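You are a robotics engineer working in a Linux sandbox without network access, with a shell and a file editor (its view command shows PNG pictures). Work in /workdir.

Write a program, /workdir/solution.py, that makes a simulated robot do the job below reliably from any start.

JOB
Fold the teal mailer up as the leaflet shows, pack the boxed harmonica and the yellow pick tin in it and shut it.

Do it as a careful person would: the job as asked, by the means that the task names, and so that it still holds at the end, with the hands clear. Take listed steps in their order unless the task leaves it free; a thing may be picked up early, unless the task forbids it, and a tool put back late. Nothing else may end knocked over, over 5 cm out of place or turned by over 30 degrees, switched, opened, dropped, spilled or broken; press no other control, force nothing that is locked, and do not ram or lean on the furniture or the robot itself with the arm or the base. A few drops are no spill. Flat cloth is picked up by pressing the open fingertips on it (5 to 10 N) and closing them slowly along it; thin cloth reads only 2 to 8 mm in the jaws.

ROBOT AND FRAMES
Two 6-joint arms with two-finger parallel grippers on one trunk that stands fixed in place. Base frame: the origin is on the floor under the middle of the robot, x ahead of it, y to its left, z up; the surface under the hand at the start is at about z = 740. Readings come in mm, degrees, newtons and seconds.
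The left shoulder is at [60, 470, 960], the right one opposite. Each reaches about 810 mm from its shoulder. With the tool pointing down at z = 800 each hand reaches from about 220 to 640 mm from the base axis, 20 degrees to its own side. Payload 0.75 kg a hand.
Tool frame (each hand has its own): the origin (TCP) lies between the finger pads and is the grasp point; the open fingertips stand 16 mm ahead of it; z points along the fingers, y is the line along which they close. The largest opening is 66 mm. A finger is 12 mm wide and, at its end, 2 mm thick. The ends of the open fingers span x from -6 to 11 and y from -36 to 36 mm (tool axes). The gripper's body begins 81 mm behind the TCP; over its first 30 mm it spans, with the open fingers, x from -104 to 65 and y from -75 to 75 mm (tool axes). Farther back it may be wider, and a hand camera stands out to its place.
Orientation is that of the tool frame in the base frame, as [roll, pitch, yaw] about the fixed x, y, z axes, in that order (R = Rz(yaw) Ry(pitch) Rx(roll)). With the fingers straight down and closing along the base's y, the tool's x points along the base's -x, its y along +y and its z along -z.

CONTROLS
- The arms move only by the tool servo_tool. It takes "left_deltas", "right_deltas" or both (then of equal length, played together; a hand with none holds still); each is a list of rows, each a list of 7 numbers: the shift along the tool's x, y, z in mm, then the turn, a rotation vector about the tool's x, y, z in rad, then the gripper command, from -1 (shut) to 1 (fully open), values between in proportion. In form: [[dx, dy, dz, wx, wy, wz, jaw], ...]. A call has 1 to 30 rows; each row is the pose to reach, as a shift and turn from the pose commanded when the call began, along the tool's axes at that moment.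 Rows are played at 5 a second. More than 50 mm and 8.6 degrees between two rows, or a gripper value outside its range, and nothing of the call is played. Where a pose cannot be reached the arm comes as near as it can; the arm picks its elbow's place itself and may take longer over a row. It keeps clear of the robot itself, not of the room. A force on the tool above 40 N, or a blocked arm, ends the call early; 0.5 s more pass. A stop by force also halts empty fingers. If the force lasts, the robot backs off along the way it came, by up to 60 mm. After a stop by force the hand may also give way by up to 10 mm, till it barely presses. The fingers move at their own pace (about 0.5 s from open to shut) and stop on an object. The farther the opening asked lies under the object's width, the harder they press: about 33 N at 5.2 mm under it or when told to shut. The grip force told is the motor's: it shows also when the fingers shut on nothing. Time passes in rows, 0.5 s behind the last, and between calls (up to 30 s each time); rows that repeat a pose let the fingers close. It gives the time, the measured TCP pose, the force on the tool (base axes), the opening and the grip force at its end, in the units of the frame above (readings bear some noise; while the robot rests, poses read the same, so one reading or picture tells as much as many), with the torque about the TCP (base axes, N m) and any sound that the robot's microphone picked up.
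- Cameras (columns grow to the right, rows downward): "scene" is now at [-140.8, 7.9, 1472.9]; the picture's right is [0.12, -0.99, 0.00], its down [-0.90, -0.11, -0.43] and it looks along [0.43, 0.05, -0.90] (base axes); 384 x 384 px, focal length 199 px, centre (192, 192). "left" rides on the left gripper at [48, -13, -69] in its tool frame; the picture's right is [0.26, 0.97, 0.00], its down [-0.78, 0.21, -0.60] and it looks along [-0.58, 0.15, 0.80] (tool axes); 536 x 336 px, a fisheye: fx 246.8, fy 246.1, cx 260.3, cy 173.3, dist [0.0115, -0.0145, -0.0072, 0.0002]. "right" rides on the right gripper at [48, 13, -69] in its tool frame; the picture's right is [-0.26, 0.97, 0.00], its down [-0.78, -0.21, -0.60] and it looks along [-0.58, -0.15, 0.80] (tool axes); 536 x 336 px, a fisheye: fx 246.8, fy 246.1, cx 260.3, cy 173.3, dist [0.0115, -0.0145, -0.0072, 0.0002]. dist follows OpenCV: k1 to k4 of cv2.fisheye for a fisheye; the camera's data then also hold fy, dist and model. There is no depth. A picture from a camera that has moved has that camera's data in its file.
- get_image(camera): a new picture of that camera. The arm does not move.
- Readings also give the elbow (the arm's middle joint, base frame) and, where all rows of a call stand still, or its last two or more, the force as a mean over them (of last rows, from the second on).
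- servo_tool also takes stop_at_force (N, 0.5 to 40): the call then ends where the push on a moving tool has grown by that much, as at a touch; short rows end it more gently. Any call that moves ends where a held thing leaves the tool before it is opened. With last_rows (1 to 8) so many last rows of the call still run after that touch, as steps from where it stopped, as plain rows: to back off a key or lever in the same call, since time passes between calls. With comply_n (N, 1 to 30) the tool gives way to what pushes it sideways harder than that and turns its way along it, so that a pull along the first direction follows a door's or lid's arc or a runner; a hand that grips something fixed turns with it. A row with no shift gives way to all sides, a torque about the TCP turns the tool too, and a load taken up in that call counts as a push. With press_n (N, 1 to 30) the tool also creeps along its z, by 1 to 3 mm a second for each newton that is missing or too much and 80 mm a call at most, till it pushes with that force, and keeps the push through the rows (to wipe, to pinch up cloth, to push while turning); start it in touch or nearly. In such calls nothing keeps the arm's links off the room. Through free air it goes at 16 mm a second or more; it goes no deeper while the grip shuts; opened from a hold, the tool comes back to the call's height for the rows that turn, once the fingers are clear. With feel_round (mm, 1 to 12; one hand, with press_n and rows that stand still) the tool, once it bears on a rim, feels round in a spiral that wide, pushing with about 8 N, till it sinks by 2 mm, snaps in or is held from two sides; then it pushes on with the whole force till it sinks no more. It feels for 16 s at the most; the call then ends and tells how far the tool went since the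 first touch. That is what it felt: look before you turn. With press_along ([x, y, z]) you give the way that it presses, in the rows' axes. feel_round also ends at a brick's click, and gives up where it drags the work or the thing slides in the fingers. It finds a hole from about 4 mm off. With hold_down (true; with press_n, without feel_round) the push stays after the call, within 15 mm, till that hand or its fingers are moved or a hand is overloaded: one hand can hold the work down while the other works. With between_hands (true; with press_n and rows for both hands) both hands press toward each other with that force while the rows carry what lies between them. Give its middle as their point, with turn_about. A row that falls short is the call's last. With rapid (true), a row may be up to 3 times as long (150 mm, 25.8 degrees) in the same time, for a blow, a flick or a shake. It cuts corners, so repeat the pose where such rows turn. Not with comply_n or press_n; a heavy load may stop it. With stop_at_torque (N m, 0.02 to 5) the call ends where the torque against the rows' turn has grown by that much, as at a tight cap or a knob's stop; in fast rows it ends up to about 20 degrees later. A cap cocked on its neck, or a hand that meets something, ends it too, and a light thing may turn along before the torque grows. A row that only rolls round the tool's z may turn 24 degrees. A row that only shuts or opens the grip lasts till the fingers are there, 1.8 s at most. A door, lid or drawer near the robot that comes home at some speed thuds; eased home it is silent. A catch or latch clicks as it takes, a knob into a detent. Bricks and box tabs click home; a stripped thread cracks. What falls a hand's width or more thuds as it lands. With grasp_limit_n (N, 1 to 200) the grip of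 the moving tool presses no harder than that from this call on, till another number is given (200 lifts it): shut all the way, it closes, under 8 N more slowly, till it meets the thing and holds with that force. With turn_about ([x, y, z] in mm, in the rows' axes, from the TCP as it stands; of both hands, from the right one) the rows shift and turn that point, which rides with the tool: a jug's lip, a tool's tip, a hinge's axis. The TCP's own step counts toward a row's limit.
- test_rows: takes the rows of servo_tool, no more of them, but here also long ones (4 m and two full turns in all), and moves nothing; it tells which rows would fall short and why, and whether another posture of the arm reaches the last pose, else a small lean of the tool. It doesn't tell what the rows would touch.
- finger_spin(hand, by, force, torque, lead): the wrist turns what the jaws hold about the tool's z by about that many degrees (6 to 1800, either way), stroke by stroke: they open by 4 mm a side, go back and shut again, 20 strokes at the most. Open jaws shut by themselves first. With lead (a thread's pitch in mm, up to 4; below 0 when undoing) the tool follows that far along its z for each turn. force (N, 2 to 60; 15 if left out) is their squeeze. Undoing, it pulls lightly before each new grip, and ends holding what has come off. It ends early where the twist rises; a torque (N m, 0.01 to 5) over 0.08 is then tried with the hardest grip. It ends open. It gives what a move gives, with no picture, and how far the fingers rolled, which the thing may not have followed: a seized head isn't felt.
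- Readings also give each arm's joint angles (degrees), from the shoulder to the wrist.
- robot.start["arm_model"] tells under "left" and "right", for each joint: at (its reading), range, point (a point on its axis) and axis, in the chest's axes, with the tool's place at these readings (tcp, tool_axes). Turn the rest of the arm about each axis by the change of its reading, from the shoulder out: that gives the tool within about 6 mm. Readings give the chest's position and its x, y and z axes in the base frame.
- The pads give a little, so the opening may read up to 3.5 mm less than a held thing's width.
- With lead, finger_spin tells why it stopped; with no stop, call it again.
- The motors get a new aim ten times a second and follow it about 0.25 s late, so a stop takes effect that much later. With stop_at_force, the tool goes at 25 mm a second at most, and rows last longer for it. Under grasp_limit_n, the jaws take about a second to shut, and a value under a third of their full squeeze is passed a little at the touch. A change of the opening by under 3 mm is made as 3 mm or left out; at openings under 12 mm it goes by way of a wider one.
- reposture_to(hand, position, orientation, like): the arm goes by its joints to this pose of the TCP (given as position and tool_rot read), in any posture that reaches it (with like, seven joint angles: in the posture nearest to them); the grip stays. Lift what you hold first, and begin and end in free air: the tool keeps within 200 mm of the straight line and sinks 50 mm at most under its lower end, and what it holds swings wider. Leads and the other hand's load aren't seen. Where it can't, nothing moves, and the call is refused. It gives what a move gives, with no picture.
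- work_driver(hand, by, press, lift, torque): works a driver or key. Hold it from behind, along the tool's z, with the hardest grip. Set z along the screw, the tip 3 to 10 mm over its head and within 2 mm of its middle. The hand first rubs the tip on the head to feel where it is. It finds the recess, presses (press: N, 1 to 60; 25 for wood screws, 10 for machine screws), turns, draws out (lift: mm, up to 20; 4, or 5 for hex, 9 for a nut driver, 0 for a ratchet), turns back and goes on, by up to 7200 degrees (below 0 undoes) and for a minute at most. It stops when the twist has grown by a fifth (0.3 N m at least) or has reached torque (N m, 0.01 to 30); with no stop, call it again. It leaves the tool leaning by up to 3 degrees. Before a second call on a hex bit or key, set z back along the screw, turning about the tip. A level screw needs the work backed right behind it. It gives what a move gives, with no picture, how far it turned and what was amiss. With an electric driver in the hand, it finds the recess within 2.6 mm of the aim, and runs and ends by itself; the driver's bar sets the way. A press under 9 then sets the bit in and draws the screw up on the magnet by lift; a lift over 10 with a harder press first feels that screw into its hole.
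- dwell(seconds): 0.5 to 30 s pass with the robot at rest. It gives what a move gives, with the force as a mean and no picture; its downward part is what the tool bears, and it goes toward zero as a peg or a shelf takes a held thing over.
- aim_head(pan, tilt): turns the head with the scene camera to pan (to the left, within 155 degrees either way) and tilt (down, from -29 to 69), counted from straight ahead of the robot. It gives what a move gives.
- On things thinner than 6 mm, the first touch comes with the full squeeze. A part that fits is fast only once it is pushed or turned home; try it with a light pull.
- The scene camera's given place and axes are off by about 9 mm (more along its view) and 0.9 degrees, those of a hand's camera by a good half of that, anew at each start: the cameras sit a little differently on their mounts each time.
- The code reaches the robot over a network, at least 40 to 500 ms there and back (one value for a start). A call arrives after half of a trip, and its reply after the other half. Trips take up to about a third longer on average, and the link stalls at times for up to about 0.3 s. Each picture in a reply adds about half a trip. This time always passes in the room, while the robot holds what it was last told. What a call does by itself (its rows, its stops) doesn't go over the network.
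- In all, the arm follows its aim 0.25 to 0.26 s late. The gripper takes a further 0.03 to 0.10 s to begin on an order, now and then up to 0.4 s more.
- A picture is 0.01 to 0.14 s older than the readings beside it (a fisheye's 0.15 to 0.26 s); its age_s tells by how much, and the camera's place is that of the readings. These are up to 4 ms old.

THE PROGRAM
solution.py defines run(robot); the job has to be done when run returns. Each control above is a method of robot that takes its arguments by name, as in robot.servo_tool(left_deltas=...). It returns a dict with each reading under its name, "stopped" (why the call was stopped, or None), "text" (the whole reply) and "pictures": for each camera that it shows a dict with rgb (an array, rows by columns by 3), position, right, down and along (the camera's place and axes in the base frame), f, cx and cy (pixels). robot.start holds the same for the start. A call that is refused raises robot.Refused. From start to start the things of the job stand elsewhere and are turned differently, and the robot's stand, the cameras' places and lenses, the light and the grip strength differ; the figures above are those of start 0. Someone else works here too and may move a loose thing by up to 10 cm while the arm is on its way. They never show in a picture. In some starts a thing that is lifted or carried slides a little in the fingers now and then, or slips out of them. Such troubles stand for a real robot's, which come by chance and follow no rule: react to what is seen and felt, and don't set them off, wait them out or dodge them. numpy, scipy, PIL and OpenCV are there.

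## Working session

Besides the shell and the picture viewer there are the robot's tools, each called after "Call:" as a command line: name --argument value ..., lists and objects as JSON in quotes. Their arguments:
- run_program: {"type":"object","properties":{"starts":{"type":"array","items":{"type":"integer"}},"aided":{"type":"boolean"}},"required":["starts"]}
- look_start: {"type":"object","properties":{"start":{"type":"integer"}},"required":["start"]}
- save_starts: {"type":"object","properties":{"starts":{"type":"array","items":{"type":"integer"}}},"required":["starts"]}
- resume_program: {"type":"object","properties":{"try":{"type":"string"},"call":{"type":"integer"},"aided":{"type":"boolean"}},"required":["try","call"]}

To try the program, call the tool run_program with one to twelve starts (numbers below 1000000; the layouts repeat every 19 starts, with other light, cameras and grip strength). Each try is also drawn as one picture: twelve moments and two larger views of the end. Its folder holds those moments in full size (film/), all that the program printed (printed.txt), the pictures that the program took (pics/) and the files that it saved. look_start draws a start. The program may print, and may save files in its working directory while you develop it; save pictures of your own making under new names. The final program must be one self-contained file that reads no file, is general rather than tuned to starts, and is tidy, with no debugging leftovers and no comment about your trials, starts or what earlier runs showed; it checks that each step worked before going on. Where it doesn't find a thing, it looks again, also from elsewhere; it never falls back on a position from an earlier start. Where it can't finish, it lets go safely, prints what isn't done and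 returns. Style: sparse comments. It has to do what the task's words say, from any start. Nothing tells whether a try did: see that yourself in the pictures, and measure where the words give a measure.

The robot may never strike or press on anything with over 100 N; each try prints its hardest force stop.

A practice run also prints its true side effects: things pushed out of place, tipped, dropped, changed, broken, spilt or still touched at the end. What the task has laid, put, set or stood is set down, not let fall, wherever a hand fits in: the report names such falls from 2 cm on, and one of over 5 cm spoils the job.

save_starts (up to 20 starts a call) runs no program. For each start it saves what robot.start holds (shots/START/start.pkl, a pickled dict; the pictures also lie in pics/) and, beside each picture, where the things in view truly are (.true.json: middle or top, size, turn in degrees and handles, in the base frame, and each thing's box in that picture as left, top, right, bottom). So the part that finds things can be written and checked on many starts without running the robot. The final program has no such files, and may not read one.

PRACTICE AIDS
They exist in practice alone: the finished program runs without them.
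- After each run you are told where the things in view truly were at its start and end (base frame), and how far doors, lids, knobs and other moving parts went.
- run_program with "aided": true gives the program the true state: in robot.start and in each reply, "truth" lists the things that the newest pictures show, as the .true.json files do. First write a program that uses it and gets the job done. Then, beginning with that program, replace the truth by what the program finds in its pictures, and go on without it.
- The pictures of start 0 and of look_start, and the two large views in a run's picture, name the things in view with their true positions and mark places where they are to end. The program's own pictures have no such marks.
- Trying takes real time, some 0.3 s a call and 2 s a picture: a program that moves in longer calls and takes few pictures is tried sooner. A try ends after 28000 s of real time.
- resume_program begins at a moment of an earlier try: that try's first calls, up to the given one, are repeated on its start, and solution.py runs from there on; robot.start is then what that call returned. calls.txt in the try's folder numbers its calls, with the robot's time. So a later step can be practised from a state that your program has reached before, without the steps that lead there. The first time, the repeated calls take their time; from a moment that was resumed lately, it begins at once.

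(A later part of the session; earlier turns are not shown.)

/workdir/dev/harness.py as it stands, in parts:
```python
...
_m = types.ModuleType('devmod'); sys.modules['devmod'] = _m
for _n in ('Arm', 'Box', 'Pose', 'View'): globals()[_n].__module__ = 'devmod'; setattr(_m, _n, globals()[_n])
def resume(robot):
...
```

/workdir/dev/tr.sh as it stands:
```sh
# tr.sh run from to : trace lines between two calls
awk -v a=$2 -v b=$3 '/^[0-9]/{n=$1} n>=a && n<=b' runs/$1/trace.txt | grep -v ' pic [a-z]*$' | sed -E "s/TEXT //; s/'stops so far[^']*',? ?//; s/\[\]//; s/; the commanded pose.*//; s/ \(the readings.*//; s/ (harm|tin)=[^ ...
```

Call:
run_program --starts '[27,20,24,21,35,22]' --aided true

```text
start 27: the program crashed; ended at 1233 s after 539 calls; force stops 4, the hardest at 42 N; side effects: none; picture: runs/059_start27/film.png
truly, at the start (base frame, mm): teal mailer middle [265.0, -22.0, 741.0], turned -115.0 degrees; boxed harmonica middle [449.0, 383.0, 750.0], turned 116.0 degrees; teal mailer inside top [269.0, -24.0, 743.0], turned -115.0 degrees; yellow pick tin middle [335.0, -280.0, 748.0], turned -90.0 degrees; teal mailer right lid wing middle [374.0, -183.0, 741.0], turned to 0.0 degrees (shut 90.0, open 0.0); teal mailer lid middle [416.0, -92.0, 741.0], turned to -0.0 degrees (shut 90.0, open 0.0); teal mailer back wall middle [341.0, -58.0, 741.0], turned to -0.0 degrees (shut 90.0, open 0.0); teal mailer right back ear middle [294.0, -155.0, 741.0], turned to 0.0 degrees (shut 90.0, open 0.0); teal mailer tuck flap middle [487.0, -126.0, 741.0], turned to -0.0 degrees (shut 90.0, open 0.0); teal mailer left lid wing middle [458.0, -2.0, 741.0], turned to 0.0 degrees (shut 90.0, open 0.0); teal mailer right outer wall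 middle [215.0, -130.0, 741.0], turned to -0.0 degrees (shut 90.0, open 0.0); teal mailer left back ear middle [386.0, 41.0, 741.0], turned to 0.0 degrees (shut 90.0, open 0.0); teal mailer right wall top middle [200.0, -161.0, 741.0], turned to 0.0 degrees (shut 90.0, open 0.0); teal mailer right inner wall middle [186.0, -191.0, 741.0], turned to 0.0 degrees (shut 90.0, open 0.0); teal mailer left outer wall middle [315.0, 86.0, 741.0], turned to -0.0 degrees (shut 90.0, open 0.0); teal mailer left inner wall middle [344.0, 147.0, 741.0], turned to 0.0 degrees (shut 90.0, open 0.0)
truly, at the end (base frame, mm): teal mailer middle [299.0, -36.0, 741.0], turned -120.0 degrees; boxed harmonica middle [328.0, -54.0, 753.0], turned 60.0 degrees; teal mailer inside top [302.0, -38.0, 743.0], turned -120.0 degrees; yellow pick tin middle [335.0, -280.0, 748.0], turned -90.0 degrees; teal mailer right lid wing middle [295.0, -122.0, 857.0], turned to 94.5 degrees (shut 90.0, open 0.0); teal mailer tuck flap middle [341.0, -61.0, 923.0], turned to 57.1 degrees (shut 90.0, open 0.0); teal mailer lid middle [352.0, -68.0, 854.0], turned to -7.9 degrees (shut 90.0, open 0.0); teal mailer right wall top middle [256.0, -110.0, 803.0], turned to 88.5 degrees (shut 90.0, open 0.0); teal mailer right outer wall middle [254.0, -113.0, 772.0], turned to 89.5 degrees (shut 90.0, open 0.0); teal mailer right inner wall middle [258.0, -107.0, 773.0], turned to 90.8 degrees (shut 90.0, open 0.0); teal mailer left lid wing middle [371.0, 8.0, 857.0], turned to 94.6 degrees (shut 90.0, open 0.0); teal mailer left wall top middle [342.0, 37.0, 802.0], turned to 91.5 degrees (shut 90.0, open 0.0); teal mailer back wall middle [345.0, -64.0, 772.0], turned to 89.4 degrees (shut 90.0, open 0.0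); teal mailer left front ear middle [316.0, 52.0, 771.0], turned to 89.5 degrees (shut 90.0, open 0.0); teal mailer left outer wall middle [343.0, 40.0, 772.0], turned to 89.5 degrees (shut 90.0, open 0.0); teal mailer left inner wall middle [340.0, 34.0, 772.0], turned to 87.8 degrees (shut 90.0, open 0.0)
truly, parts that move: teal mailer right lid wing turns from 90 (shut) to 0 (open) degrees: 0 at the start, 0 to 160.6 on the way, 94.5 at the end; teal mailer lid turns from 90 (shut) to 0 (open) degrees: -0 at the start, -19.2 to 0.9 on the way, -7.9 at the end; teal mailer back wall turns from 90 (shut) to 0 (open) degrees: -0 at the start, -0.1 to 144.9 on the way, 89.4 at the end; teal mailer right back ear turns from 90 (shut) to 0 (open) degrees: 0 at the start, -29.8 to 146.2 on the way, 89.5 at the end; teal mailer tuck flap turns from 90 (shut) to 0 (open) degrees: -0 at the start, -0 to 102.6 on the way, 57.1 at the end; teal mailer left lid wing turns from 90 (shut) to 0 (open) degrees: 0 at the start, -1.5 to 162.5 on the way, 94.6 at the end; teal mailer right outer wall turns from 90 (shut) to 0 (open) degrees: -0 at the start, -0 to 90.5 on the way, 89.5 at the end; teal mailer left back ear turns from 90 (shut) to 0 (open) degrees: 0 at the start, -19.5 to 150 on the way, 89.5 at the end
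Trying to raise the front wall: stopped in row 9 (right hand): the force on the tool passed its limit at 41 N (the readings are from after the stop); the commanded pose is now the measured one
 at call 40
Trying to raise the front wall: stopped in row 9 (right hand): the force on the tool passed its limit at 42 N (the readings are from after the stop); the commanded pose is now the measured one
 at call 62
Trying to raise the front wall: stopped in row 9 (right hand): the force on the tool passed its limit at 42 N (the readings are from after the stop); the commanded pose is now the measured one
 at call 84
Trying to raise the front wall: stopped in row 9 (right hand): the force on the tool passed its limit at 40 N (the readings are from after the stop); the commanded pose is now the measured one
 at call 106
Trying to bend the right wing: the wing does not stay bent
 at call 466
Traceback (most recent call last):
  File "solution.py", line 1648, in run
    try: main(b)
         ~~~~^^^
  File "solution.py", line 1642, in main
    STATES[b.step] = getattr(b, 'n', 0), pickle.dumps(state(b))
                                         ~~~~~~~~~~~~^^^^^^^^^^
_pickle.PicklingError: Can't pickle <class '<run_path>.Thing'>: import of module '<run_path>' failed

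Traceback (most recent call last):
  File "solution.py", line 1651, in run
    b.flush(); pickle.dump(LOG, open('log.pkl', 'wb')); pickle.dump(STATES, open('states.pkl', 'wb'))
               ~~~~~~~~~~~^^^^^^^^^^^^^^^^^^^^^^^^^^^^
_pickle.PicklingError: Can't pickle <class '<run_path>.Thing'>: import of module '<run_path>' failed

start 20: the program crashed; ended at 938 s after 423 calls; force stops 0; side effects: none; picture: runs/059_start20/film.png
truly, at the start (base frame, mm): teal mailer middle [297.0, -37.0, 741.0], turned -82.0 degrees; boxed harmonica middle [413.0, 382.0, 750.0], turned 81.0 degrees; teal mailer inside top [301.0, -36.0, 743.0], turned -82.0 degrees; yellow pick tin middle [335.0, -280.0, 748.0], turned -90.0 degrees; teal mailer left outer wall middle [280.0, 81.0, 741.0], turned to -0.0 degrees (shut 90.0, open 0.0); teal mailer left wall top middle [276.0, 115.0, 741.0], turned to 0.0 degrees (shut 90.0, open 0.0); teal mailer left inner wall middle [271.0, 148.0, 741.0], turned to 0.0 degrees (shut 90.0, open 0.0); teal mailer left front ear middle [200.0, 59.0, 741.0], turned to -0.0 degrees (shut 90.0, open 0.0); teal mailer left back ear middle [364.0, 82.0, 741.0], turned to 0.0 degrees (shut 90.0, open 0.0); teal mailer right outer wall middle [314.0, -154.0, 741.0], turned to -0.0 degrees (shut 90.0, open 0.0); teal mailer right wall top middle [319.0, -188.0, 741.0], turned to 0.0 degrees (shut 90.0, open 0.0); teal mailer right inner wall middle [324.0, -221.0, 741.0], turned to 0.0 degrees (shut 90.0, open 0.0); teal mailer right front ear middle [231.0, -156.0, 741.0], turned to -0.0 degrees (shut 90.0, open 0.0); teal mailer right back ear middle [395.0, -132.0, 741.0], turned to 0.0 degrees (shut 90.0, open 0.0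); teal mailer front wall middle [215.0, -49.0, 741.0], turned to 0.0 degrees (shut 90.0, open 0.0); teal mailer back wall middle [381.0, -25.0, 741.0], turned to -0.0 degrees (shut 90.0, open 0.0)
truly, at the end (base frame, mm): teal mailer middle [308.0, -34.0, 741.0], turned -120.0 degrees; boxed harmonica middle [338.0, -48.0, 753.0], turned 60.0 degrees; teal mailer inside top [311.0, -36.0, 743.0], turned -120.0 degrees; yellow pick tin middle [335.0, -280.0, 748.0], turned -90.0 degrees; teal mailer right lid wing middle [304.0, -119.0, 857.0], turned to 94.7 degrees (shut 90.0, open 0.0); teal mailer tuck flap middle [349.0, -58.0, 923.0], turned to 56.4 degrees (shut 90.0, open 0.0); teal mailer lid middle [361.0, -65.0, 854.0], turned to -6.8 degrees (shut 90.0, open 0.0); teal mailer right wall top middle [266.0, -108.0, 802.0], turned to 90.5 degrees (shut 90.0, open 0.0); teal mailer right outer wall middle [264.0, -111.0, 772.0], turned to 89.5 degrees (shut 90.0, open 0.0); teal mailer right inner wall middle [267.0, -105.0, 772.0], turned to 88.8 degrees (shut 90.0, open 0.0); teal mailer left lid wing middle [379.0, 12.0, 857.0], turned to 92.7 degrees (shut 90.0, open 0.0); teal mailer left wall top middle [350.0, 40.0, 802.0], turned to 91.6 degrees (shut 90.0, open 0.0); teal mailer back wall middle [355.0, -61.0, 772.0], turned to 89.4 degrees (shut 90.0, open 0.0); teal mailer left front ear middle [324.0, 54.0, 771.0], turned to 89.5 degrees (shut 90.0, open 0.0); teal mailer left outer wall middle [352.0, 42.0, 772.0], turned to 89.5 degrees (shut 90.0, open 0.0); teal mailer left inner wall middle [348.0, 36.0, 772.0], turned to 87.7 degrees (shut 90.0, open 0.0)
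truly, parts that move: teal mailer left outer wall turns from 90 (shut) to 0 (open) degrees: -0 at the start, -0 to 90.4 on the way, 89.5 at the end; teal mailer left wall top turns from 90 (shut) to 0 (open) degrees: 0 at the start, 0 to 99.4 on the way, 91.6 at the end; teal mailer left inner wall turns from 90 (shut) to 0 (open) degrees: 0 at the start, 0 to 106.9 on the way, 87.7 at the end; teal mailer left front ear turns from 90 (shut) to 0 (open) degrees: -0 at the start, -31.6 to 140 on the way, 89.5 at the end; teal mailer left back ear turns from 90 (shut) to 0 (open) degrees: 0 at the start, -31.6 to 150.8 on the way, 89.5 at the end; teal mailer right outer wall turns from 90 (shut) to 0 (open) degrees: -0 at the start, -0.4 to 90.5 on the way, 89.5 at the end; teal mailer right wall top turns from 90 (shut) to 0 (open) degrees: 0 at the start, 0 to 92.6 on the way, 90.5 at the end; teal mailer right inner wall turns from 90 (shut) to 0 (open) degrees: 0 at the start, 0 to 111.6 on the way, 88.8 at the end
Traceback (most recent call last):
  File "solution.py", line 1648, in run
    try: main(b)
         ~~~~^^^
  File "solution.py", line 1642, in main
    STATES[b.step] = getattr(b, 'n', 0), pickle.dumps(state(b))
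                                         ~~~~~~~~~~~~^^^^^^^^^^
_pickle.PicklingError: Can't pickle <class '<run_path>.Thing'>: import of module '<run_path>' failed

Traceback (most recent call last):
  File "solution.py", line 1651, in run
    b.flush(); pickle.dump(LOG, open('log.pkl', 'wb')); pickle.dump(STATES, open('states.pkl', 'wb'))
               ~~~~~~~~~~~^^^^^^^^^^^^^^^^^^^^^^^^^^^^
_pickle.PicklingError: Can't pickle <class '<run_path>.Thing'>: import of module '<run_path>' failed

start 24: the program crashed; ended at 958 s after 388 calls; force stops 0; side effects: none; picture: runs/059_start24/film.png
truly, at the start (base frame, mm): teal mailer middle [349.0, -68.0, 741.0], turned -124.0 degrees; boxed harmonica middle [449.0, 317.0, 750.0], turned -4.0 degrees; teal mailer inside top [353.0, -70.0, 743.0], turned -124.0 degrees; yellow pick tin middle [335.0, -280.0, 748.0], turned -90.0 degrees; teal mailer right back ear middle [357.0, -204.0, 741.0], turned to 0.0 degrees (shut 90.0, open 0.0); teal mailer right lid wing middle [431.0, -244.0, 741.0], turned to 0.0 degrees (shut 90.0, open 0.0); teal mailer left front ear middle [342.0, 68.0, 741.0], turned to -0.0 degrees (shut 90.0, open 0.0); teal mailer right outer wall middle [282.0, -166.0, 741.0], turned to -0.0 degrees (shut 90.0, open 0.0); teal mailer right wall top middle [263.0, -194.0, 741.0], turned to 0.0 degrees (shut 90.0, open 0.0); teal mailer right inner wall middle [245.0, -222.0, 741.0], turned to 0.0 degrees (shut 90.0, open 0.0); teal mailer back wall middle [419.0, -115.0, 741.0], turned to -0.0 degrees (shut 90.0, open 0.0); teal mailer left outer wall middle [416.0, 31.0, 741.0], turned to -0.0 degrees (shut 90.0, open 0.0); teal mailer left wall top middle [435.0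, 59.0, 741.0], turned to 0.0 degrees (shut 90.0, open 0.0); teal mailer lid middle [487.0, -161.0, 741.0], turned to -0.0 degrees (shut 90.0, open 0.0); teal mailer left inner wall middle [454.0, 86.0, 741.0], turned to 0.0 degrees (shut 90.0, open 0.0); teal mailer front wall middle [280.0, -21.0, 741.0], turned to 0.0 degrees (shut 90.0, open 0.0)
truly, at the end (base frame, mm): teal mailer middle [303.0, -35.0, 741.0], turned -120.0 degrees; boxed harmonica middle [329.0, -49.0, 753.0], turned 60.0 degrees; teal mailer inside top [306.0, -37.0, 743.0], turned -120.0 degrees; yellow pick tin middle [335.0, -280.0, 748.0], turned -90.0 degrees; teal mailer right lid wing middle [296.0, -119.0, 856.0], turned to 93.8 degrees (shut 90.0, open 0.0); teal mailer tuck flap middle [340.0, -56.0, 924.0], turned to 52.8 degrees (shut 90.0, open 0.0); teal mailer lid middle [353.0, -64.0, 854.0], turned to -4.2 degrees (shut 90.0, open 0.0); teal mailer right wall top middle [260.0, -109.0, 802.0], turned to 93.6 degrees (shut 90.0, open 0.0); teal mailer right outer wall middle [259.0, -112.0, 772.0], turned to 89.6 degrees (shut 90.0, open 0.0); teal mailer right inner wall middle [262.0, -106.0, 772.0], turned to 85.7 degrees (shut 90.0, open 0.0); teal mailer left lid wing middle [371.0, 12.0, 856.0], turned to 95.2 degrees (shut 90.0, open 0.0); teal mailer left wall top middle [345.0, 39.0, 802.0], turned to 93.0 degrees (shut 90.0, open 0.0); teal mailer back wall middle [349.0, -62.0, 772.0], turned to 89.4 degrees (shut 90.0, open 0.0); teal mailer left front ear middle [319.0, 54.0, 771.0], turned to 89.5 degrees (shut 90.0, open 0.0); teal mailer left outer wall middle [346.0, 42.0, 772.0], turned to 89.6 degrees (shut 90.0, open 0.0); teal mailer left inner wall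 middle [343.0, 36.0, 772.0], turned to 86.3 degrees (shut 90.0, open 0.0)
truly, parts that move: teal mailer right back ear turns from 90 (shut) to 0 (open) degrees: 0 at the start, -32.1 to 147.9 on the way, 89.5 at the end; teal mailer right lid wing turns from 90 (shut) to 0 (open) degrees: 0 at the start, 0 to 159.5 on the way, 93.8 at the end; teal mailer left front ear turns from 90 (shut) to 0 (open) degrees: -0 at the start, -33 to 138 on the way, 89.5 at the end; teal mailer right outer wall turns from 90 (shut) to 0 (open) degrees: -0 at the start, -0.1 to 90.5 on the way, 89.6 at the end; teal mailer right wall top turns from 90 (shut) to 0 (open) degrees: 0 at the start, 0 to 97.5 on the way, 93.6 at the end; teal mailer right inner wall turns from 90 (shut) to 0 (open) degrees: 0 at the start, 0 to 110 on the way, 85.7 at the end; teal mailer back wall turns from 90 (shut) to 0 (open) degrees: -0 at the start, -0 to 146.3 on the way, 89.4 at the end; teal mailer left outer wall turns from 90 (shut) to 0 (open) degrees: -0 at the start, -1.1 to 90.4 on the way, 89.6 at the end
Traceback (most recent call last):
  File "solution.py", line 1648, in run
    try: main(b)
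         ~~~~^^^
  File "solution.py", line 1642, in main
    STATES[b.step] = getattr(b, 'n', 0), pickle.dumps(state(b))
                                         ~~~~~~~~~~~~^^^^^^^^^^
_pickle.PicklingError: Can't pickle <class '<run_path>.Thing'>: import of module '<run_path>' failed

Traceback (most recent call last):
  File "solution.py", line 1651, in run
    b.flush(); pickle.dump(LOG, open('log.pkl', 'wb')); pickle.dump(STATES, open('states.pkl', 'wb'))
               ~~~~~~~~~~~^^^^^^^^^^^^^^^^^^^^^^^^^^^^
_pickle.PicklingError: Can't pickle <class '<run_path>.Thing'>: import of module '<run_path>' failed

start 21: the program crashed; ended at 952 s after 445 calls; force stops 0; side effects: none; picture: runs/059_start21/film.png
truly, at the start (base frame, mm): teal mailer middle [242.0, -18.0, 741.0], turned -93.0 degrees; boxed harmonica middle [350.0, 326.0, 750.0], turned 125.0 degrees; teal mailer inside top [246.0, -18.0, 743.0], turned -93.0 degrees; yellow pick tin middle [285.0, -280.0, 748.0], turned -90.0 degrees; teal mailer left back ear middle [330.0, 86.0, 741.0], turned to 0.0 degrees (shut 90.0, open 0.0); teal mailer left inner wall middle [251.0, 168.0, 741.0], turned to 0.0 degrees (shut 90.0, open 0.0); teal mailer left wall top middle [250.0, 134.0, 741.0], turned to 0.0 degrees (shut 90.0, open 0.0); teal mailer left lid wing middle [413.0, 72.0, 741.0], turned to 0.0 degrees (shut 90.0, open 0.0); teal mailer left outer wall middle [248.0, 101.0, 741.0], turned to -0.0 degrees (shut 90.0, open 0.0); teal mailer right outer wall middle [236.0, -137.0, 741.0], turned to -0.0 degrees (shut 90.0, open 0.0); teal mailer right back ear middle [319.0, -131.0, 741.0], turned to 0.0 degrees (shut 90.0, open 0.0); teal mailer right wall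 top middle [234.0, -171.0, 741.0], turned to 0.0 degrees (shut 90.0, open 0.0); teal mailer back wall middle [326.0, -23.0, 741.0], turned to -0.0 degrees (shut 90.0, open 0.0); teal mailer right inner wall middle [232.0, -204.0, 741.0], turned to 0.0 degrees (shut 90.0, open 0.0); teal mailer right front ear middle [154.0, -122.0, 741.0], turned to -0.0 degrees (shut 90.0, open 0.0); teal mailer right lid wing middle [403.0, -126.0, 741.0], turned to 0.0 degrees (shut 90.0, open 0.0)
truly, at the end (base frame, mm): teal mailer middle [308.0, -37.0, 741.0], turned -120.0 degrees; boxed harmonica middle [335.0, -56.0, 753.0], turned 60.0 degrees; teal mailer inside top [311.0, -39.0, 743.0], turned -120.0 degrees; yellow pick tin middle [285.0, -280.0, 748.0], turned -90.0 degrees; teal mailer right lid wing middle [304.0, -121.0, 857.0], turned to 96.6 degrees (shut 90.0, open 0.0); teal mailer tuck flap middle [348.0, -61.0, 924.0], turned to 54.3 degrees (shut 90.0, open 0.0); teal mailer lid middle [360.0, -68.0, 854.0], turned to -6.4 degrees (shut 90.0, open 0.0); teal mailer right wall top middle [265.0, -111.0, 802.0], turned to 92.8 degrees (shut 90.0, open 0.0); teal mailer right outer wall middle [263.0, -114.0, 772.0], turned to 89.5 degrees (shut 90.0, open 0.0); teal mailer right inner wall middle [267.0, -108.0, 772.0], turned to 86.5 degrees (shut 90.0, open 0.0); orange t-shirt middle [506.0, -435.0, 776.0], its own corners (two of the hem, then the upper outer ends) [[510.0, -514.0, 745.0], [502.0, -442.0, 745.0], [604.0, -386.0, 745.0], [429.0, -490.0, 745.0]], the middle of its top edge [528.0, -351.0, 749.0], 20% lying open; teal mailer left lid wing middle [378.0, 8.0, 857.0], turned to 94.9 degrees (shut 90.0, open 0.0); teal mailer back wall middle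 [354.0, -64.0, 772.0], turned to 89.5 degrees (shut 90.0, open 0.0); teal mailer left wall top middle [350.0, 36.0, 802.0], turned to 93.3 degrees (shut 90.0, open 0.0); teal mailer left front ear middle [324.0, 51.0, 771.0], turned to 89.5 degrees (shut 90.0, open 0.0); shirt basket middle [515.0, -438.0, 785.0], turned 0.0 degrees
truly, parts that move: teal mailer left back ear turns from 90 (shut) to 0 (open) degrees: 0 at the start, -23.2 to 150.2 on the way, 89.5 at the end; teal mailer left inner wall turns from 90 (shut) to 0 (open) degrees: 0 at the start, 0 to 110.7 on the way, 86 at the end; teal mailer left wall top turns from 90 (shut) to 0 (open) degrees: 0 at the start, 0 to 99.4 on the way, 93.3 at the end; teal mailer left lid wing turns from 90 (shut) to 0 (open) degrees: 0 at the start, 0 to 161.9 on the way, 94.9 at the end; teal mailer left outer wall turns from 90 (shut) to 0 (open) degrees: -0 at the start, -0.2 to 90.4 on the way, 89.6 at the end; teal mailer right outer wall turns from 90 (shut) to 0 (open) degrees: -0 at the start, -0.7 to 90.5 on the way, 89.5 at the end; teal mailer right back ear turns from 90 (shut) to 0 (open) degrees: 0 at the start, -31.6 to 148.5 on the way, 89.5 at the end; teal mailer right wall top turns from 90 (shut) to 0 (open) degrees: 0 at the start, 0 to 96.2 on the way, 92.8 at the end
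Traceback (most recent call last):
  File "solution.py", line 1648, in run
    try: main(b)
         ~~~~^^^
  File "solution.py", line 1642, in main
    STATES[b.step] = getattr(b, 'n', 0), pickle.dumps(state(b))
                                         ~~~~~~~~~~~~^^^^^^^^^^
_pickle.PicklingError: Can't pickle <class '<run_path>.Thing'>: import of module '<run_path>' failed

Traceback (most recent call last):
  File "solution.py", line 1651, in run
    b.flush(); pickle.dump(LOG, open('log.pkl', 'wb')); pickle.dump(STATES, open('states.pkl', 'wb'))
               ~~~~~~~~~~~^^^^^^^^^^^^^^^^^^^^^^^^^^^^
_pickle.PicklingError: Can't pickle <class '<run_path>.Thing'>: import of module '<run_path>' failed

start 35: the program crashed; ended at 1392 s after 614 calls; force stops 0; side effects: none; picture: runs/059_start35/film.png
truly, at the start (base frame, mm): teal mailer middle [321.0, 17.0, 741.0], turned -124.0 degrees; boxed harmonica middle [373.0, 398.0, 750.0], turned -51.0 degrees; teal mailer inside top [324.0, 15.0, 743.0], turned -124.0 degrees; yellow pick tin middle [285.0, -280.0, 748.0], turned -90.0 degrees; teal mailer right back ear middle [328.0, -119.0, 741.0], turned to 0.0 degrees (shut 90.0, open 0.0); teal mailer right lid wing middle [403.0, -158.0, 741.0], turned to 0.0 degrees (shut 90.0, open 0.0); teal mailer right outer wall middle [254.0, -82.0, 741.0], turned to -0.0 degrees (shut 90.0, open 0.0); teal mailer right wall top middle [235.0, -110.0, 741.0], turned to 0.0 degrees (shut 90.0, open 0.0); teal mailer back wall middle [390.0, -30.0, 741.0], turned to -0.0 degrees (shut 90.0, open 0.0); teal mailer right inner wall middle [217.0, -137.0, 741.0], turned to 0.0 degrees (shut 90.0, open 0.0); teal mailer lid middle [459.0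, -76.0, 741.0], turned to -0.0 degrees (shut 90.0, open 0.0); teal mailer right front ear middle [191.0, -27.0, 741.0], turned to -0.0 degrees (shut 90.0, open 0.0); teal mailer left front ear middle [313.0, 153.0, 741.0], turned to -0.0 degrees (shut 90.0, open 0.0); teal mailer left inner wall middle [425.0, 171.0, 741.0], turned to 0.0 degrees (shut 90.0, open 0.0); teal mailer left wall top middle [406.0, 144.0, 741.0], turned to 0.0 degrees (shut 90.0, open 0.0); teal mailer tuck flap middle [524.0, -120.0, 741.0], turned to -0.0 degrees (shut 90.0, open 0.0)
truly, at the end (base frame, mm): teal mailer middle [299.0, -33.0, 741.0], turned -121.0 degrees; boxed harmonica middle [324.0, -51.0, 753.0], turned -120.0 degrees; teal mailer inside top [303.0, -35.0, 743.0], turned -121.0 degrees; yellow pick tin middle [285.0, -280.0, 748.0], turned -90.0 degrees; teal mailer right lid wing middle [292.0, -116.0, 857.0], turned to 95.0 degrees (shut 90.0, open 0.0); teal mailer tuck flap middle [338.0, -56.0, 924.0], turned to 54.0 degrees (shut 90.0, open 0.0); teal mailer lid middle [350.0, -64.0, 854.0], turned to -5.4 degrees (shut 90.0, open 0.0); teal mailer right wall top middle [255.0, -106.0, 802.0], turned to 91.2 degrees (shut 90.0, open 0.0); teal mailer right outer wall middle [254.0, -109.0, 772.0], turned to 89.5 degrees (shut 90.0, open 0.0); teal mailer right inner wall middle [257.0, -103.0, 772.0], turned to 88.2 degrees (shut 90.0, open 0.0); teal mailer left lid wing middle [370.0, 12.0, 857.0], turned to 93.9 degrees (shut 90.0, open 0.0); orange t-shirt middle [506.0, -435.0, 776.0], its own corners (two of the hem, then the upper outer ends) [[510.0, -514.0, 745.0], [502.0, -442.0, 745.0], [604.0, -386.0, 745.0], [429.0, -490.0, 745.0]], the middle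 of its top edge [528.0, -351.0, 749.0], 20% lying open; teal mailer left wall top middle [343.0, 40.0, 803.0], turned to 86.3 degrees (shut 90.0, open 0.0); teal mailer back wall middle [345.0, -61.0, 772.0], turned to 89.4 degrees (shut 90.0, open 0.0); teal mailer left front ear middle [317.0, 56.0, 771.0], turned to 89.5 degrees (shut 90.0, open 0.0); shirt basket middle [515.0, -438.0, 785.0], turned 0.0 degrees
truly, parts that move: teal mailer right back ear turns from 90 (shut) to 0 (open) degrees: 0 at the start, -30 to 152 on the way, 89.5 at the end; teal mailer right lid wing turns from 90 (shut) to 0 (open) degrees: 0 at the start, -1.7 to 162 on the way, 95 at the end; teal mailer right outer wall turns from 90 (shut) to 0 (open) degrees: -0 at the start, -0 to 90.7 on the way, 89.5 at the end; teal mailer right wall top turns from 90 (shut) to 0 (open) degrees: 0 at the start, 0 to 93.9 on the way, 91.2 at the end; teal mailer back wall turns from 90 (shut) to 0 (open) degrees: -0 at the start, -0 to 144.2 on the way, 89.4 at the end; teal mailer right inner wall turns from 90 (shut) to 0 (open) degrees: 0 at the start, 0 to 110.6 on the way, 88.2 at the end; teal mailer lid turns from 90 (shut) to 0 (open) degrees: -0 at the start, -16.8 to 1 on the way, -5.4 at the end; teal mailer right front ear turns from 90 (shut) to 0 (open) degrees: -0 at the start, -27.9 to 161.3 on the way, 89.5 at the end
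Trying to fold the left ears in: stopped in row 29 (left hand): the arm was blocked; the commanded pose is now the measured one
 at call 114
Trying to fold the right ears in: an ear does not stay in
 at call 231
Trying to fold the right ears in: an ear does not stay in
 at call 305
Trying to fold the right ears in: an ear does not stay in
 at call 379
Traceback (most recent call last):
  File "solution.py", line 1648, in run
    try: main(b)
         ~~~~^^^
  File "solution.py", line 1642, in main
    STATES[b.step] = getattr(b, 'n', 0), pickle.dumps(state(b))
                                         ~~~~~~~~~~~~^^^^^^^^^^
_pickle.PicklingError: Can't pickle <class '<run_path>.Thing'>: import of module '<run_path>' failed

Traceback (most recent call last):
  File "solution.py", line 1651, in run
    b.flush(); pickle.dump(LOG, open('log.pkl', 'wb')); pickle.dump(STATES, open('states.pkl', 'wb'))
               ~~~~~~~~~~~^^^^^^^^^^^^^^^^^^^^^^^^^^^^
_pickle.PicklingError: Can't pickle <class '<run_path>.Thing'>: import of module '<run_path>' failed

start 22: the program crashed; ended at 946 s after 396 calls; force stops 0; side effects: none; picture: runs/059_start22/film.png
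truly, at the start (base frame, mm): teal mailer middle [369.0, 18.0, 741.0], turned -56.0 degrees; boxed harmonica middle [437.0, 308.0, 750.0], turned -117.0 degrees; teal mailer inside top [372.0, 20.0, 743.0], turned -56.0 degrees; yellow pick tin middle [335.0, -280.0, 748.0], turned -90.0 degrees; teal mailer left back ear middle [376.0, 154.0, 741.0], turned to 0.0 degrees (shut 90.0, open 0.0); teal mailer left lid wing middle [451.0, 193.0, 741.0], turned to 0.0 degrees (shut 90.0, open 0.0); teal mailer left wall top middle [283.0, 144.0, 741.0], turned to 0.0 degrees (shut 90.0, open 0.0); teal mailer left outer wall middle [302.0, 116.0, 741.0], turned to -0.0 degrees (shut 90.0, open 0.0); teal mailer left inner wall middle [264.0, 172.0, 741.0], turned to 0.0 degrees (shut 90.0, open 0.0); teal mailer back wall middle [438.0, 65.0, 741.0], turned to -0.0 degrees (shut 90.0, open 0.0); teal mailer right front ear middle [361.0, -119.0, 741.0], turned to -0.0 degrees (shut 90.0, open 0.0); teal mailer lid middle [507.0, 111.0, 741.0], turned to -0.0 degrees (shut 90.0, open 0.0); teal mailer left front ear middle [239.0, 61.0, 741.0], turned to -0.0 degrees (shut 90.0, open 0.0); teal mailer front wall middle [299.0, -29.0, 741.0], turned to 0.0 degrees (shut 90.0, open 0.0); teal mailer right outer wall middle [435.0, -81.0, 741.0], turned to -0.0 degrees (shut 90.0, open 0.0); teal mailer right wall top middle [454.0, -109.0, 741.0], turned to 0.0 degrees (shut 90.0, open 0.0)
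truly, at the end (base frame, mm): teal mailer middle [300.0, -32.0, 741.0], turned -120.0 degrees; boxed harmonica middle [327.0, -46.0, 753.0], turned -119.0 degrees; teal mailer inside top [303.0, -34.0, 743.0], turned -120.0 degrees; yellow pick tin middle [335.0, -280.0, 748.0], turned -90.0 degrees; teal mailer right lid wing middle [296.0, -116.0, 857.0], turned to 94.7 degrees (shut 90.0, open 0.0); teal mailer tuck flap middle [341.0, -56.0, 923.0], turned to 56.5 degrees (shut 90.0, open 0.0); teal mailer lid middle [353.0, -62.0, 854.0], turned to -7.2 degrees (shut 90.0, open 0.0); teal mailer right wall top middle [257.0, -106.0, 802.0], turned to 92.9 degrees (shut 90.0, open 0.0); teal mailer right outer wall middle [256.0, -109.0, 772.0], turned to 89.5 degrees (shut 90.0, open 0.0); teal mailer right inner wall middle [259.0, -102.0, 772.0], turned to 86.5 degrees (shut 90.0, open 0.0); teal mailer left lid wing middle [371.0, 14.0, 857.0], turned to 94.5 degrees (shut 90.0, open 0.0); teal mailer left wall top middle [342.0, 42.0, 802.0], turned to 92.7 degrees (shut 90.0, open 0.0); teal mailer back wall middle [346.0, -59.0, 772.0], turned to 89.4 degrees (shut 90.0, open 0.0); teal mailer left front ear middle [316.0, 57.0, 771.0], turned to 89.5 degrees (shut 90.0, open 0.0); teal mailer left outer wall middle [344.0, 45.0, 772.0], turned to 89.5 degrees (shut 90.0, open 0.0); teal mailer left inner wall middle [340.0, 39.0, 772.0], turned to 86.6 degrees (shut 90.0, open 0.0)
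truly, parts that move: teal mailer left back ear turns from 90 (shut) to 0 (open) degrees: 0 at the start, -31 to 148.2 on the way, 89.5 at the end; teal mailer left lid wing turns from 90 (shut) to 0 (open) degrees: 0 at the start, 0 to 161 on the way, 94.5 at the end; teal mailer left wall top turns from 90 (shut) to 0 (open) degrees: 0 at the start, 0 to 99 on the way, 92.7 at the end; teal mailer left outer wall turns from 90 (shut) to 0 (open) degrees: -0 at the start, -0 to 90.4 on the way, 89.5 at the end; teal mailer left inner wall turns from 90 (shut) to 0 (open) degrees: 0 at the start, 0 to 107.8 on the way, 86.6 at the end; teal mailer back wall turns from 90 (shut) to 0 (open) degrees: -0 at the start, -0 to 145.9 on the way, 89.4 at the end; teal mailer right front ear turns from 90 (shut) to 0 (open) degrees: -0 at the start, -37.5 to 151.9 on the way, 89.5 at the end; teal mailer lid turns from 90 (shut) to 0 (open) degrees: -0 at the start, -18.1 to 0.7 on the way, -7.2 at the end
Traceback (most recent call last):
  File "solution.py", line 1648, in run
    try: main(b)
         ~~~~^^^
  File "solution.py", line 1642, in main
    STATES[b.step] = getattr(b, 'n', 0), pickle.dumps(state(b))
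                                         ~~~~~~~~~~~~^^^^^^^^^^
_pickle.PicklingError: Can't pickle <class '<run_path>.Thing'>: import of module '<run_path>' failed

Traceback (most recent call last):
  File "solution.py", line 1651, in run
    b.flush(); pickle.dump(LOG, open('log.pkl', 'wb')); pickle.dump(STATES, open('states.pkl', 'wb'))
               ~~~~~~~~~~~^^^^^^^^^^^^^^^^^^^^^^^^^^^^
_pickle.PicklingError: Can't pickle <class '<run_path>.Thing'>: import of module '<run_path>' failed
```

```bash
cd /workdir && sed -i "s/for _n in ('Arm', 'Box', 'Pose', 'View')/for _n in ('Arm', 'Box', 'Pose', 'View', 'Thing')/" dev/harness.py && ls -la runs/059_start27 | head -20; bash dev/tr.sh 059_start27 30 42; echo ...; bash dev/tr.sh 059_start27 100 140
```

```text
total 53832
drwxr-xr-x  4 agent agent     4096 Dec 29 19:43 .
drwxr-xr-x 74 agent agent     4096 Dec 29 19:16 ..
-rw-r--r--  1 agent agent    12262 Jan  1  1970 calls.txt
drwxr-xr-x  2 agent agent     4096 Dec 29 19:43 film
-rw-r--r--  1 agent agent  1344179 Jan  1  1970 film.png
-rw-r--r--  1 agent agent 53594706 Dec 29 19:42 log.pkl
drwxr-xr-x  2 agent agent    12288 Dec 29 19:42 pics
-rw-r--r--  1 agent agent     1823 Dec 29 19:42 printed.txt
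-rw-r--r--  1 agent agent    74627 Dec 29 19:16 solution.py
-rw-r--r--  1 agent agent    55062 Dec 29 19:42 trace.txt
30 calibrate:865 r12:308,1,850 e-2,-1,0 w65.9
   # mount right 1.0 [-4.4  0.8  5.7]
   # cal 14 0.92 [276. -16. -24.] [273.3 -18.3 -24.5  -0.2   0.5  -1.1  -1.3   0.5   1.3   0.    1.8  -0.5  -0.1   0.1  -0.7   2.1  -3.    3.   -0.   -1.8   0.6]
== 1 raise the front wall (after call 31)
32 drag:1001 l19:120,123,45 e2,-2,2 w0.0 r19:120,-124,44 e2,1,1 w0.0
   # see 2 far16 147/173-24 274,-18,-24 jump 0,0,0 err 9,4,1
   # see 2 far48 147/173-24 274,-18,-24 jump 0,0,0 err 9,4,1
   # see 2 far48 147/173-24 274,-18,-24 jump 0,0,0 err 9,4,1 *F=-0(0) *Lfe=-9(-0) *Rfe=-12(-0)
   # see 2 far125 147/173-24 274,-18,-24 jump 0,0,0 err 9,4,1
   # see 2 far125 147/173-24 274,-18,-24 jump 0,0,0 err 9,4,1 *F=-0(0) *Lfe=-9(-0) *Rfe=-12(-0)
35 drag:1003 l4:118,110,12 e0,-2,2 w0.0 r4:120,-112,9 e2,0,-1 w0.0
36 settle:347 l1:117,110,11 e-1,-2,1 w0.0
37 settle:347 l1:119,111,11 e1,-1,1 w0.0
38 settle:347 l1:118,112,10 e0,0,0 w0.0
39 settle:347 r1:119,-111,10 e1,1,0 w0.0
40 drag:1006 l9:123,109,4 e5,21,1 w0.0 r9:117,-109,2 e-1,-21,-1 w0.0 box=263/-19/-26/1/0 ['stopped in row 9 (right hand): the force on the tool passed its limit at 41 N
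   # TROUBLE stopped in row 9 (right hand): the force on the tool passed its limit at 41 N
41 retreat:1534 l3:123,109,5 e0,0,1 w20.7 box=264/-19/-26/1/0 
42 retreat:1538 l1:121,118,16 e-2,2,-4 w21.8 
...
100 drag:1001 l22:115,124,41 e-3,-1,-2 w0.0 r22:118,-125,41 e0,0,-2 w0.0 
   # see 2 far16 131/157-25 263,38,-27 jump -1,1,0 err 9,4,1 Rfe=-21(-0)
   # see 2 far48 131/157-25 263,38,-27 jump -1,1,0 err 9,4,1 Rfe=-21(-0)
   # see 2 far48 131/157-25 263,38,-27 jump -1,1,0 err 9,4,1 *F=-1(-0) *Lfe=0(0) *Rfe=-21(-0)
   # see 2 far125 131/157-25 263,38,-27 jump -1,1,0 err 9,4,1 Rfe=-21(-0)
   # see 2 far125 131/157-25 263,38,-27 jump -1,1,0 err 9,4,1 *F=-1(-0) *Lfe=0(0) *Rfe=-21(-0)
103 drag:1003 l4:116,111,6 e-2,-1,-4 w0.0 r4:117,-113,9 e-1,-1,-1 w0.0 
104 settle:347 l1:117,111,7 e-1,-1,-3 w0.0 
105 settle:347 l1:118,111,9 e0,-1,-1 w0.0 
106 drag:1006 l9:122,103,4 e4,15,1 w0.0 r9:117,-102,1 e-1,-14,-2 w0.0 box=252/39/-29/1/0 ['stopped in row 9 (right hand): the force on the tool passed its limit at 40 N
   # TROUBLE stopped in row 9 (right hand): the force on the tool passed its limit at 40 N
107 retreat:1534 l3:123,106,7 e1,2,3 w20.7 Lbe=1 box=254/39/-29/1/0 
108 retreat:1538 l1:121,113,16 e-1,2,-4 w21.8 box=252/39/-29/1/0 
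109 retreat:1538 l1:121,121,37 e-2,3,-4 w21.8 
110 retreat:1538 l1:122,121,66 e0,1,-2 w21.8 
111 retreat:1538 l1:122,122,92 e0,1,-1 w21.8 
112 retreat:1534 r3:116,-103,2 e0,0,0 w21.8 box=283/86/-38/1/0 
113 retreat:1538 r1:119,-108,16 e2,-1,-3 w21.8 
114 retreat:1538 r1:118,-110,38 e1,0,-3 w21.8 
115 retreat:1538 r1:118,-114,62 e0,-2,-7 w21.8 
116 retreat:1538 r1:119,-116,87 e1,-4,-6 w21.8 
117 retreat:1541 l10:-59,258,237 e-3,3,-3 w65.9 
118 retreat:1541 r20:210,-261,241 e0,0,1 w65.9 
119 survey:936 l3:-58,258,237 e-3,3,-3 w65.9 r3:209,-261,240 e0,0,0 w65.9 
   # see 2 far16 451/453-1 292,89,-37 jump 30,51,-10 err 9,3,1 *F=-1(0) *Lfe=0(0) *Rfe=-17(0)
122 drag:1001 l26:123,127,45 e5,2,2 w0.0 r26:121,-127,41 e3,-2,-2 w0.0 
   # see 2 far16 155/181-25 290,90,-37 jump -2,1,0 err 7,4,1 Rfe=-17(0)
   # see 2 far48 155/181-25 290,90,-37 jump -2,1,0 err 7,4,1 Rfe=-17(0)
   # see 2 far48 156/181-25 290,90,-37 jump -2,1,0 err 7,4,1 *F=-1(0) *Lfe=-9(0) *Rfe=-9(0)
125 drag:1003 l4:120,112,13 e2,0,3 w0.0 r4:120,-114,11 e2,-2,1 w0.0 
126 settle:347 l1:120,112,11 e2,0,1 w0.0 
127 settle:347 r1:120,-112,10 e2,0,0 w0.0 
128 drag:1006 l9:119,92,4 e1,4,1 w0.0 r9:116,-90,2 e-2,-2,-1 w0.0 
129 drag:1012 l21:120,94,7 e2,4,4 w0.0 r21:114,-87,4 e-4,3,1 w0.0 box=329/33/-45/1/0 
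130 drag:1013 l5:122,124,46 e4,-1,3 w0.0 r5:119,-124,39 e1,1,-4 w0.0 box=328/32/-45/1/0 
131 survey:936 l27:-208,171,240 e2,0,0 w65.5 r27:214,-225,237 e0,0,-3 w65.5 
   # see 2 far16 542/543-0 338,36,-44 jump -10,16,3 err 10,4,1 Rfe=-6(0)
134 drag:1001 l26:123,126,50 e5,1,7 w0.0 r26:119,-126,39 e1,-1,-4 w0.0 
   # see 2 far16 155/183-30 336,37,-44 jump -2,1,0 err 8,5,1 Rfe=-6(0)
   # see 2 far48 155/183-30 336,37,-44 jump -2,1,0 err 8,5,1 Rfe=-6(0)
   # see 2 far48 154/183-30 336,37,-44 jump -2,1,0 err 8,5,1 *F=-1(0) *Lfe=-3(0) *Rfe=-9(0)
   # see 2 far125 155/183-30 336,37,-44 jump -2,1,0 err 8,5,1 Rfe=-6(0)
   # see 2 far125 154/183-30 336,37,-44 jump -2,1,0 err 8,5,1 *F=-1(0) *Lfe=-3(0) *Rfe=-9(0)
137 drag:1003 l4:114,109,5 e-4,-3,-5 w0.0 r4:119,-113,10 e1,-1,0 w0.0 
138 settle:347 l1:125,113,17 e7,1,7 w0.0 
139 settle:347 l1:113,110,5 e-5,-2,-5 w0.0 
140 settle:347 l1:118,111,12 e0,-1,2 w0.0 
```

```bash
cd /workdir && for d in runs/058* runs/059*; do echo $d $(grep -h '# cal' $d/trace.txt | sed 's/.*\] \[/[/' | tr -s ' '); grep -E '^[0-9]+ drag:[0-9]+ l(9|21|[12][0-9]):.*' $d/trace.txt | grep -E ' l9:' | sed -E 's/TEXT.*force on the tool passed its limit at/STOP/; s/ \(the readings.*//; s/TEXT.*//' | cut -c1-120; done
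```

```text
runs/058_start1 [298. -36.2 8.6 -0.1 0.3 -0.4 -0.5 1.1 -0.4 0.1 0.5 1.6 1. 0.4 -0.9 -1.8 -0.2 1.9 -0.1 -0.5 1.4]
38 drag:987 l9:121,92,3 e3,4,0 w0.0 r9:126,-101,4 e8,-13,1 w0.0 box=298/-39/8/1/0
51 drag:987 l9:119,97,2 e1,9,-1 w0.0 r9:121,-107,3 e3,-19,0 w0.0
runs/058_start10 [328.3 65.7 -28.4 -0.2 0.3 -0.8 1.6 -0.1 0.3 -0. 3. 0.3 -0.6 0.1 -0.6 0.9 0.3 -2.4 0. -3. -1.4]
39 drag:987 l9:120,101,3 e2,13,0 w0.0 r9:120,-89,3 e2,-1,0 w0.0 box=327/70/-28/1/0
53 drag:987 l9:119,102,4 e1,14,1 w0.0 r9:117,-94,2 e-1,-6,-1 w0.0
runs/058_start14 [243.4 -2.9 0.4 -1.3 0.3 -1.5 3.1 2.5 1.3 0.1 1.5 -1.6 0.8 0.3 -0.4 -1.5 -0.7 -0.5 -0.1 -1.5 1.1]
36 drag:987 l9:122,94,2 e4,6,-1 w0.0 r9:126,-97,3 e8,-9,0 w0.0 box=244/-2/0/1/0
52 drag:987 l9:119,93,1 e1,5,-2 w0.0 r9:121,-89,4 e3,-1,1 w0.0 box=313/-14/39/1/0
67 drag:987 l9:119,90,2 e1,2,-1 w0.0 r9:118,-86,4 e0,2,1 w0.0
runs/058_start8 [272.9 -18.5 -24.5 -0.1 0.4 -1.3 -1.5 0.7 1.7 0. 1.3 -1.7 0.1 0.3 -0.2 2.1 -3.5 2.8 -0. -1.3 4.9]
36 drag:987 l9:123,98,4 e5,10,1 w0.0 r9:120,-92,4 e2,-4,1 w0.0 box=266/-22/-24/1/0
49 drag:987 l9:119,89,5 e1,1,2 w0.0 r9:117,-94,4 e-1,-6,1 w0.0
102 drag:987 l9:119,98,4 e1,10,1 w0.0 r9:116,-94,4 e-2,-6,1 w0.0
runs/059_start20 [297.1 -36.4 8.6 0.1 0.4 -0.1 -0.6 0.7 -0.1 0.1 0.1 4. 1.3 0.1 -0.4 -2. -0.5 2.2 -0.1 -0.1 1.7]
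41 drag:1006 l9:120,92,3 e2,4,0 w0.0 r9:125,-100,5 e7,-12,2 w0.0 box=298/-39/8/1/0
53 drag:1006 l9:119,94,3 e1,6,0 w0.0 r9:119,-85,5 e1,3,2 w0.0
runs/059_start21 [245.5 -20.1 -2.6 -1.1 0.1 -0.6 3.1 0.4 1. 0.1 2.2 1.8 0.5 0.1 -0.5 -0.7 -1.4 0.7 -0.1 -2.2 -0.2]
36 drag:1006 l9:124,97,4 e6,9,1 w0.0 r9:122,-95,2 e4,-7,-1 w0.0 box=242/-18/-3/1/0
52 drag:1006 l9:121,111,5 e3,23,2 w0.0 r9:120,-95,2 e2,-7,-1 w0.0
64 drag:1006 l9:120,103,4 e2,15,1 w0.0 r9:119,-98,2 e1,-10,-1 w0.0
76 drag:1006 l9:116,89,3 e-2,1,0 w0.0 r9:119,-96,2 e1,-8,-1 w0.0
runs/059_start22 [375. 16. 33.8 0.2 0.1 0.2 0.5 -3.4 3.3 -0. 2.9 2.4 -0.6 -0.1 0.4 1.3 -2.1 -1. 0. -2.9 3.6]
39 drag:1006 l9:121,92,3 e3,4,0 w0.0 r9:122,-105,5 e4,-17,2 w0.0
runs/059_start24 [353.3 -67.9 -34.2 -1.5 0.1 -0.7 3.6 0.7 -0.5 0.1 0.6 -0.4 0.2 -0. -0.3 0.1 -1.3 2.6 -0.1 -0.6 -0.2]
38 drag:1006 l9:123,102,4 e5,14,1 w0.0 r9:123,-93,3 e5,-5,0 w0.0 box=351/-68/-34/1/0
runs/059_start27 [273.3 -18.3 -24.5 -0.2 0.5 -1.1 -1.3 0.5 1.3 0. 1.8 -0.5 -0.1 0.1 -0.7 2.1 -3. 3. -0. -1.8 0.6]
40 drag:1006 l9:123,109,4 e5,21,1 w0.0 r9:117,-109,2 e-1,-21,-1 w0.0 box=263/-19/-26/1/0 STOP 41 N
62 drag:1006 l9:120,109,4 e2,21,1 w0.0 r9:116,-109,2 e-2,-21,-1 w0.0 box=260/0/-27/1/0 STOP 42 N
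84 drag:1006 l9:123,106,4 e5,18,1 w0.0 r9:114,-109,2 e-4,-21,-1 w0.0 box=254/10/-28/1/0 STOP 42 N
106 drag:1006 l9:122,103,4 e4,15,1 w0.0 r9:117,-102,1 e-1,-14,-2 w0.0 box=252/39/-29/1/0 STOP 40 N
128 drag:1006 l9:119,92,4 e1,4,1 w0.0 r9:116,-90,2 e-2,-2,-1 w0.0 
141 drag:1006 l9:117,108,4 e-1,20,1 w0.0 r9:117,-99,1 e-1,-11,-2 w0.0 
runs/059_start35 [326.2 16.9 -33.7 -0.4 0.2 -0.2 -0.3 -0.9 -3.4 0.1 -0.5 0.3 1.7 0.6 -0.8 -5. -1.2 0.4 -0.1 0.5 -2. ]
37 drag:1006 l9:121,105,3 e3,17,0 w0.0 r9:119,-92,1 e1,-4,-2 w0.0 box=321/17/-34/1/0
```

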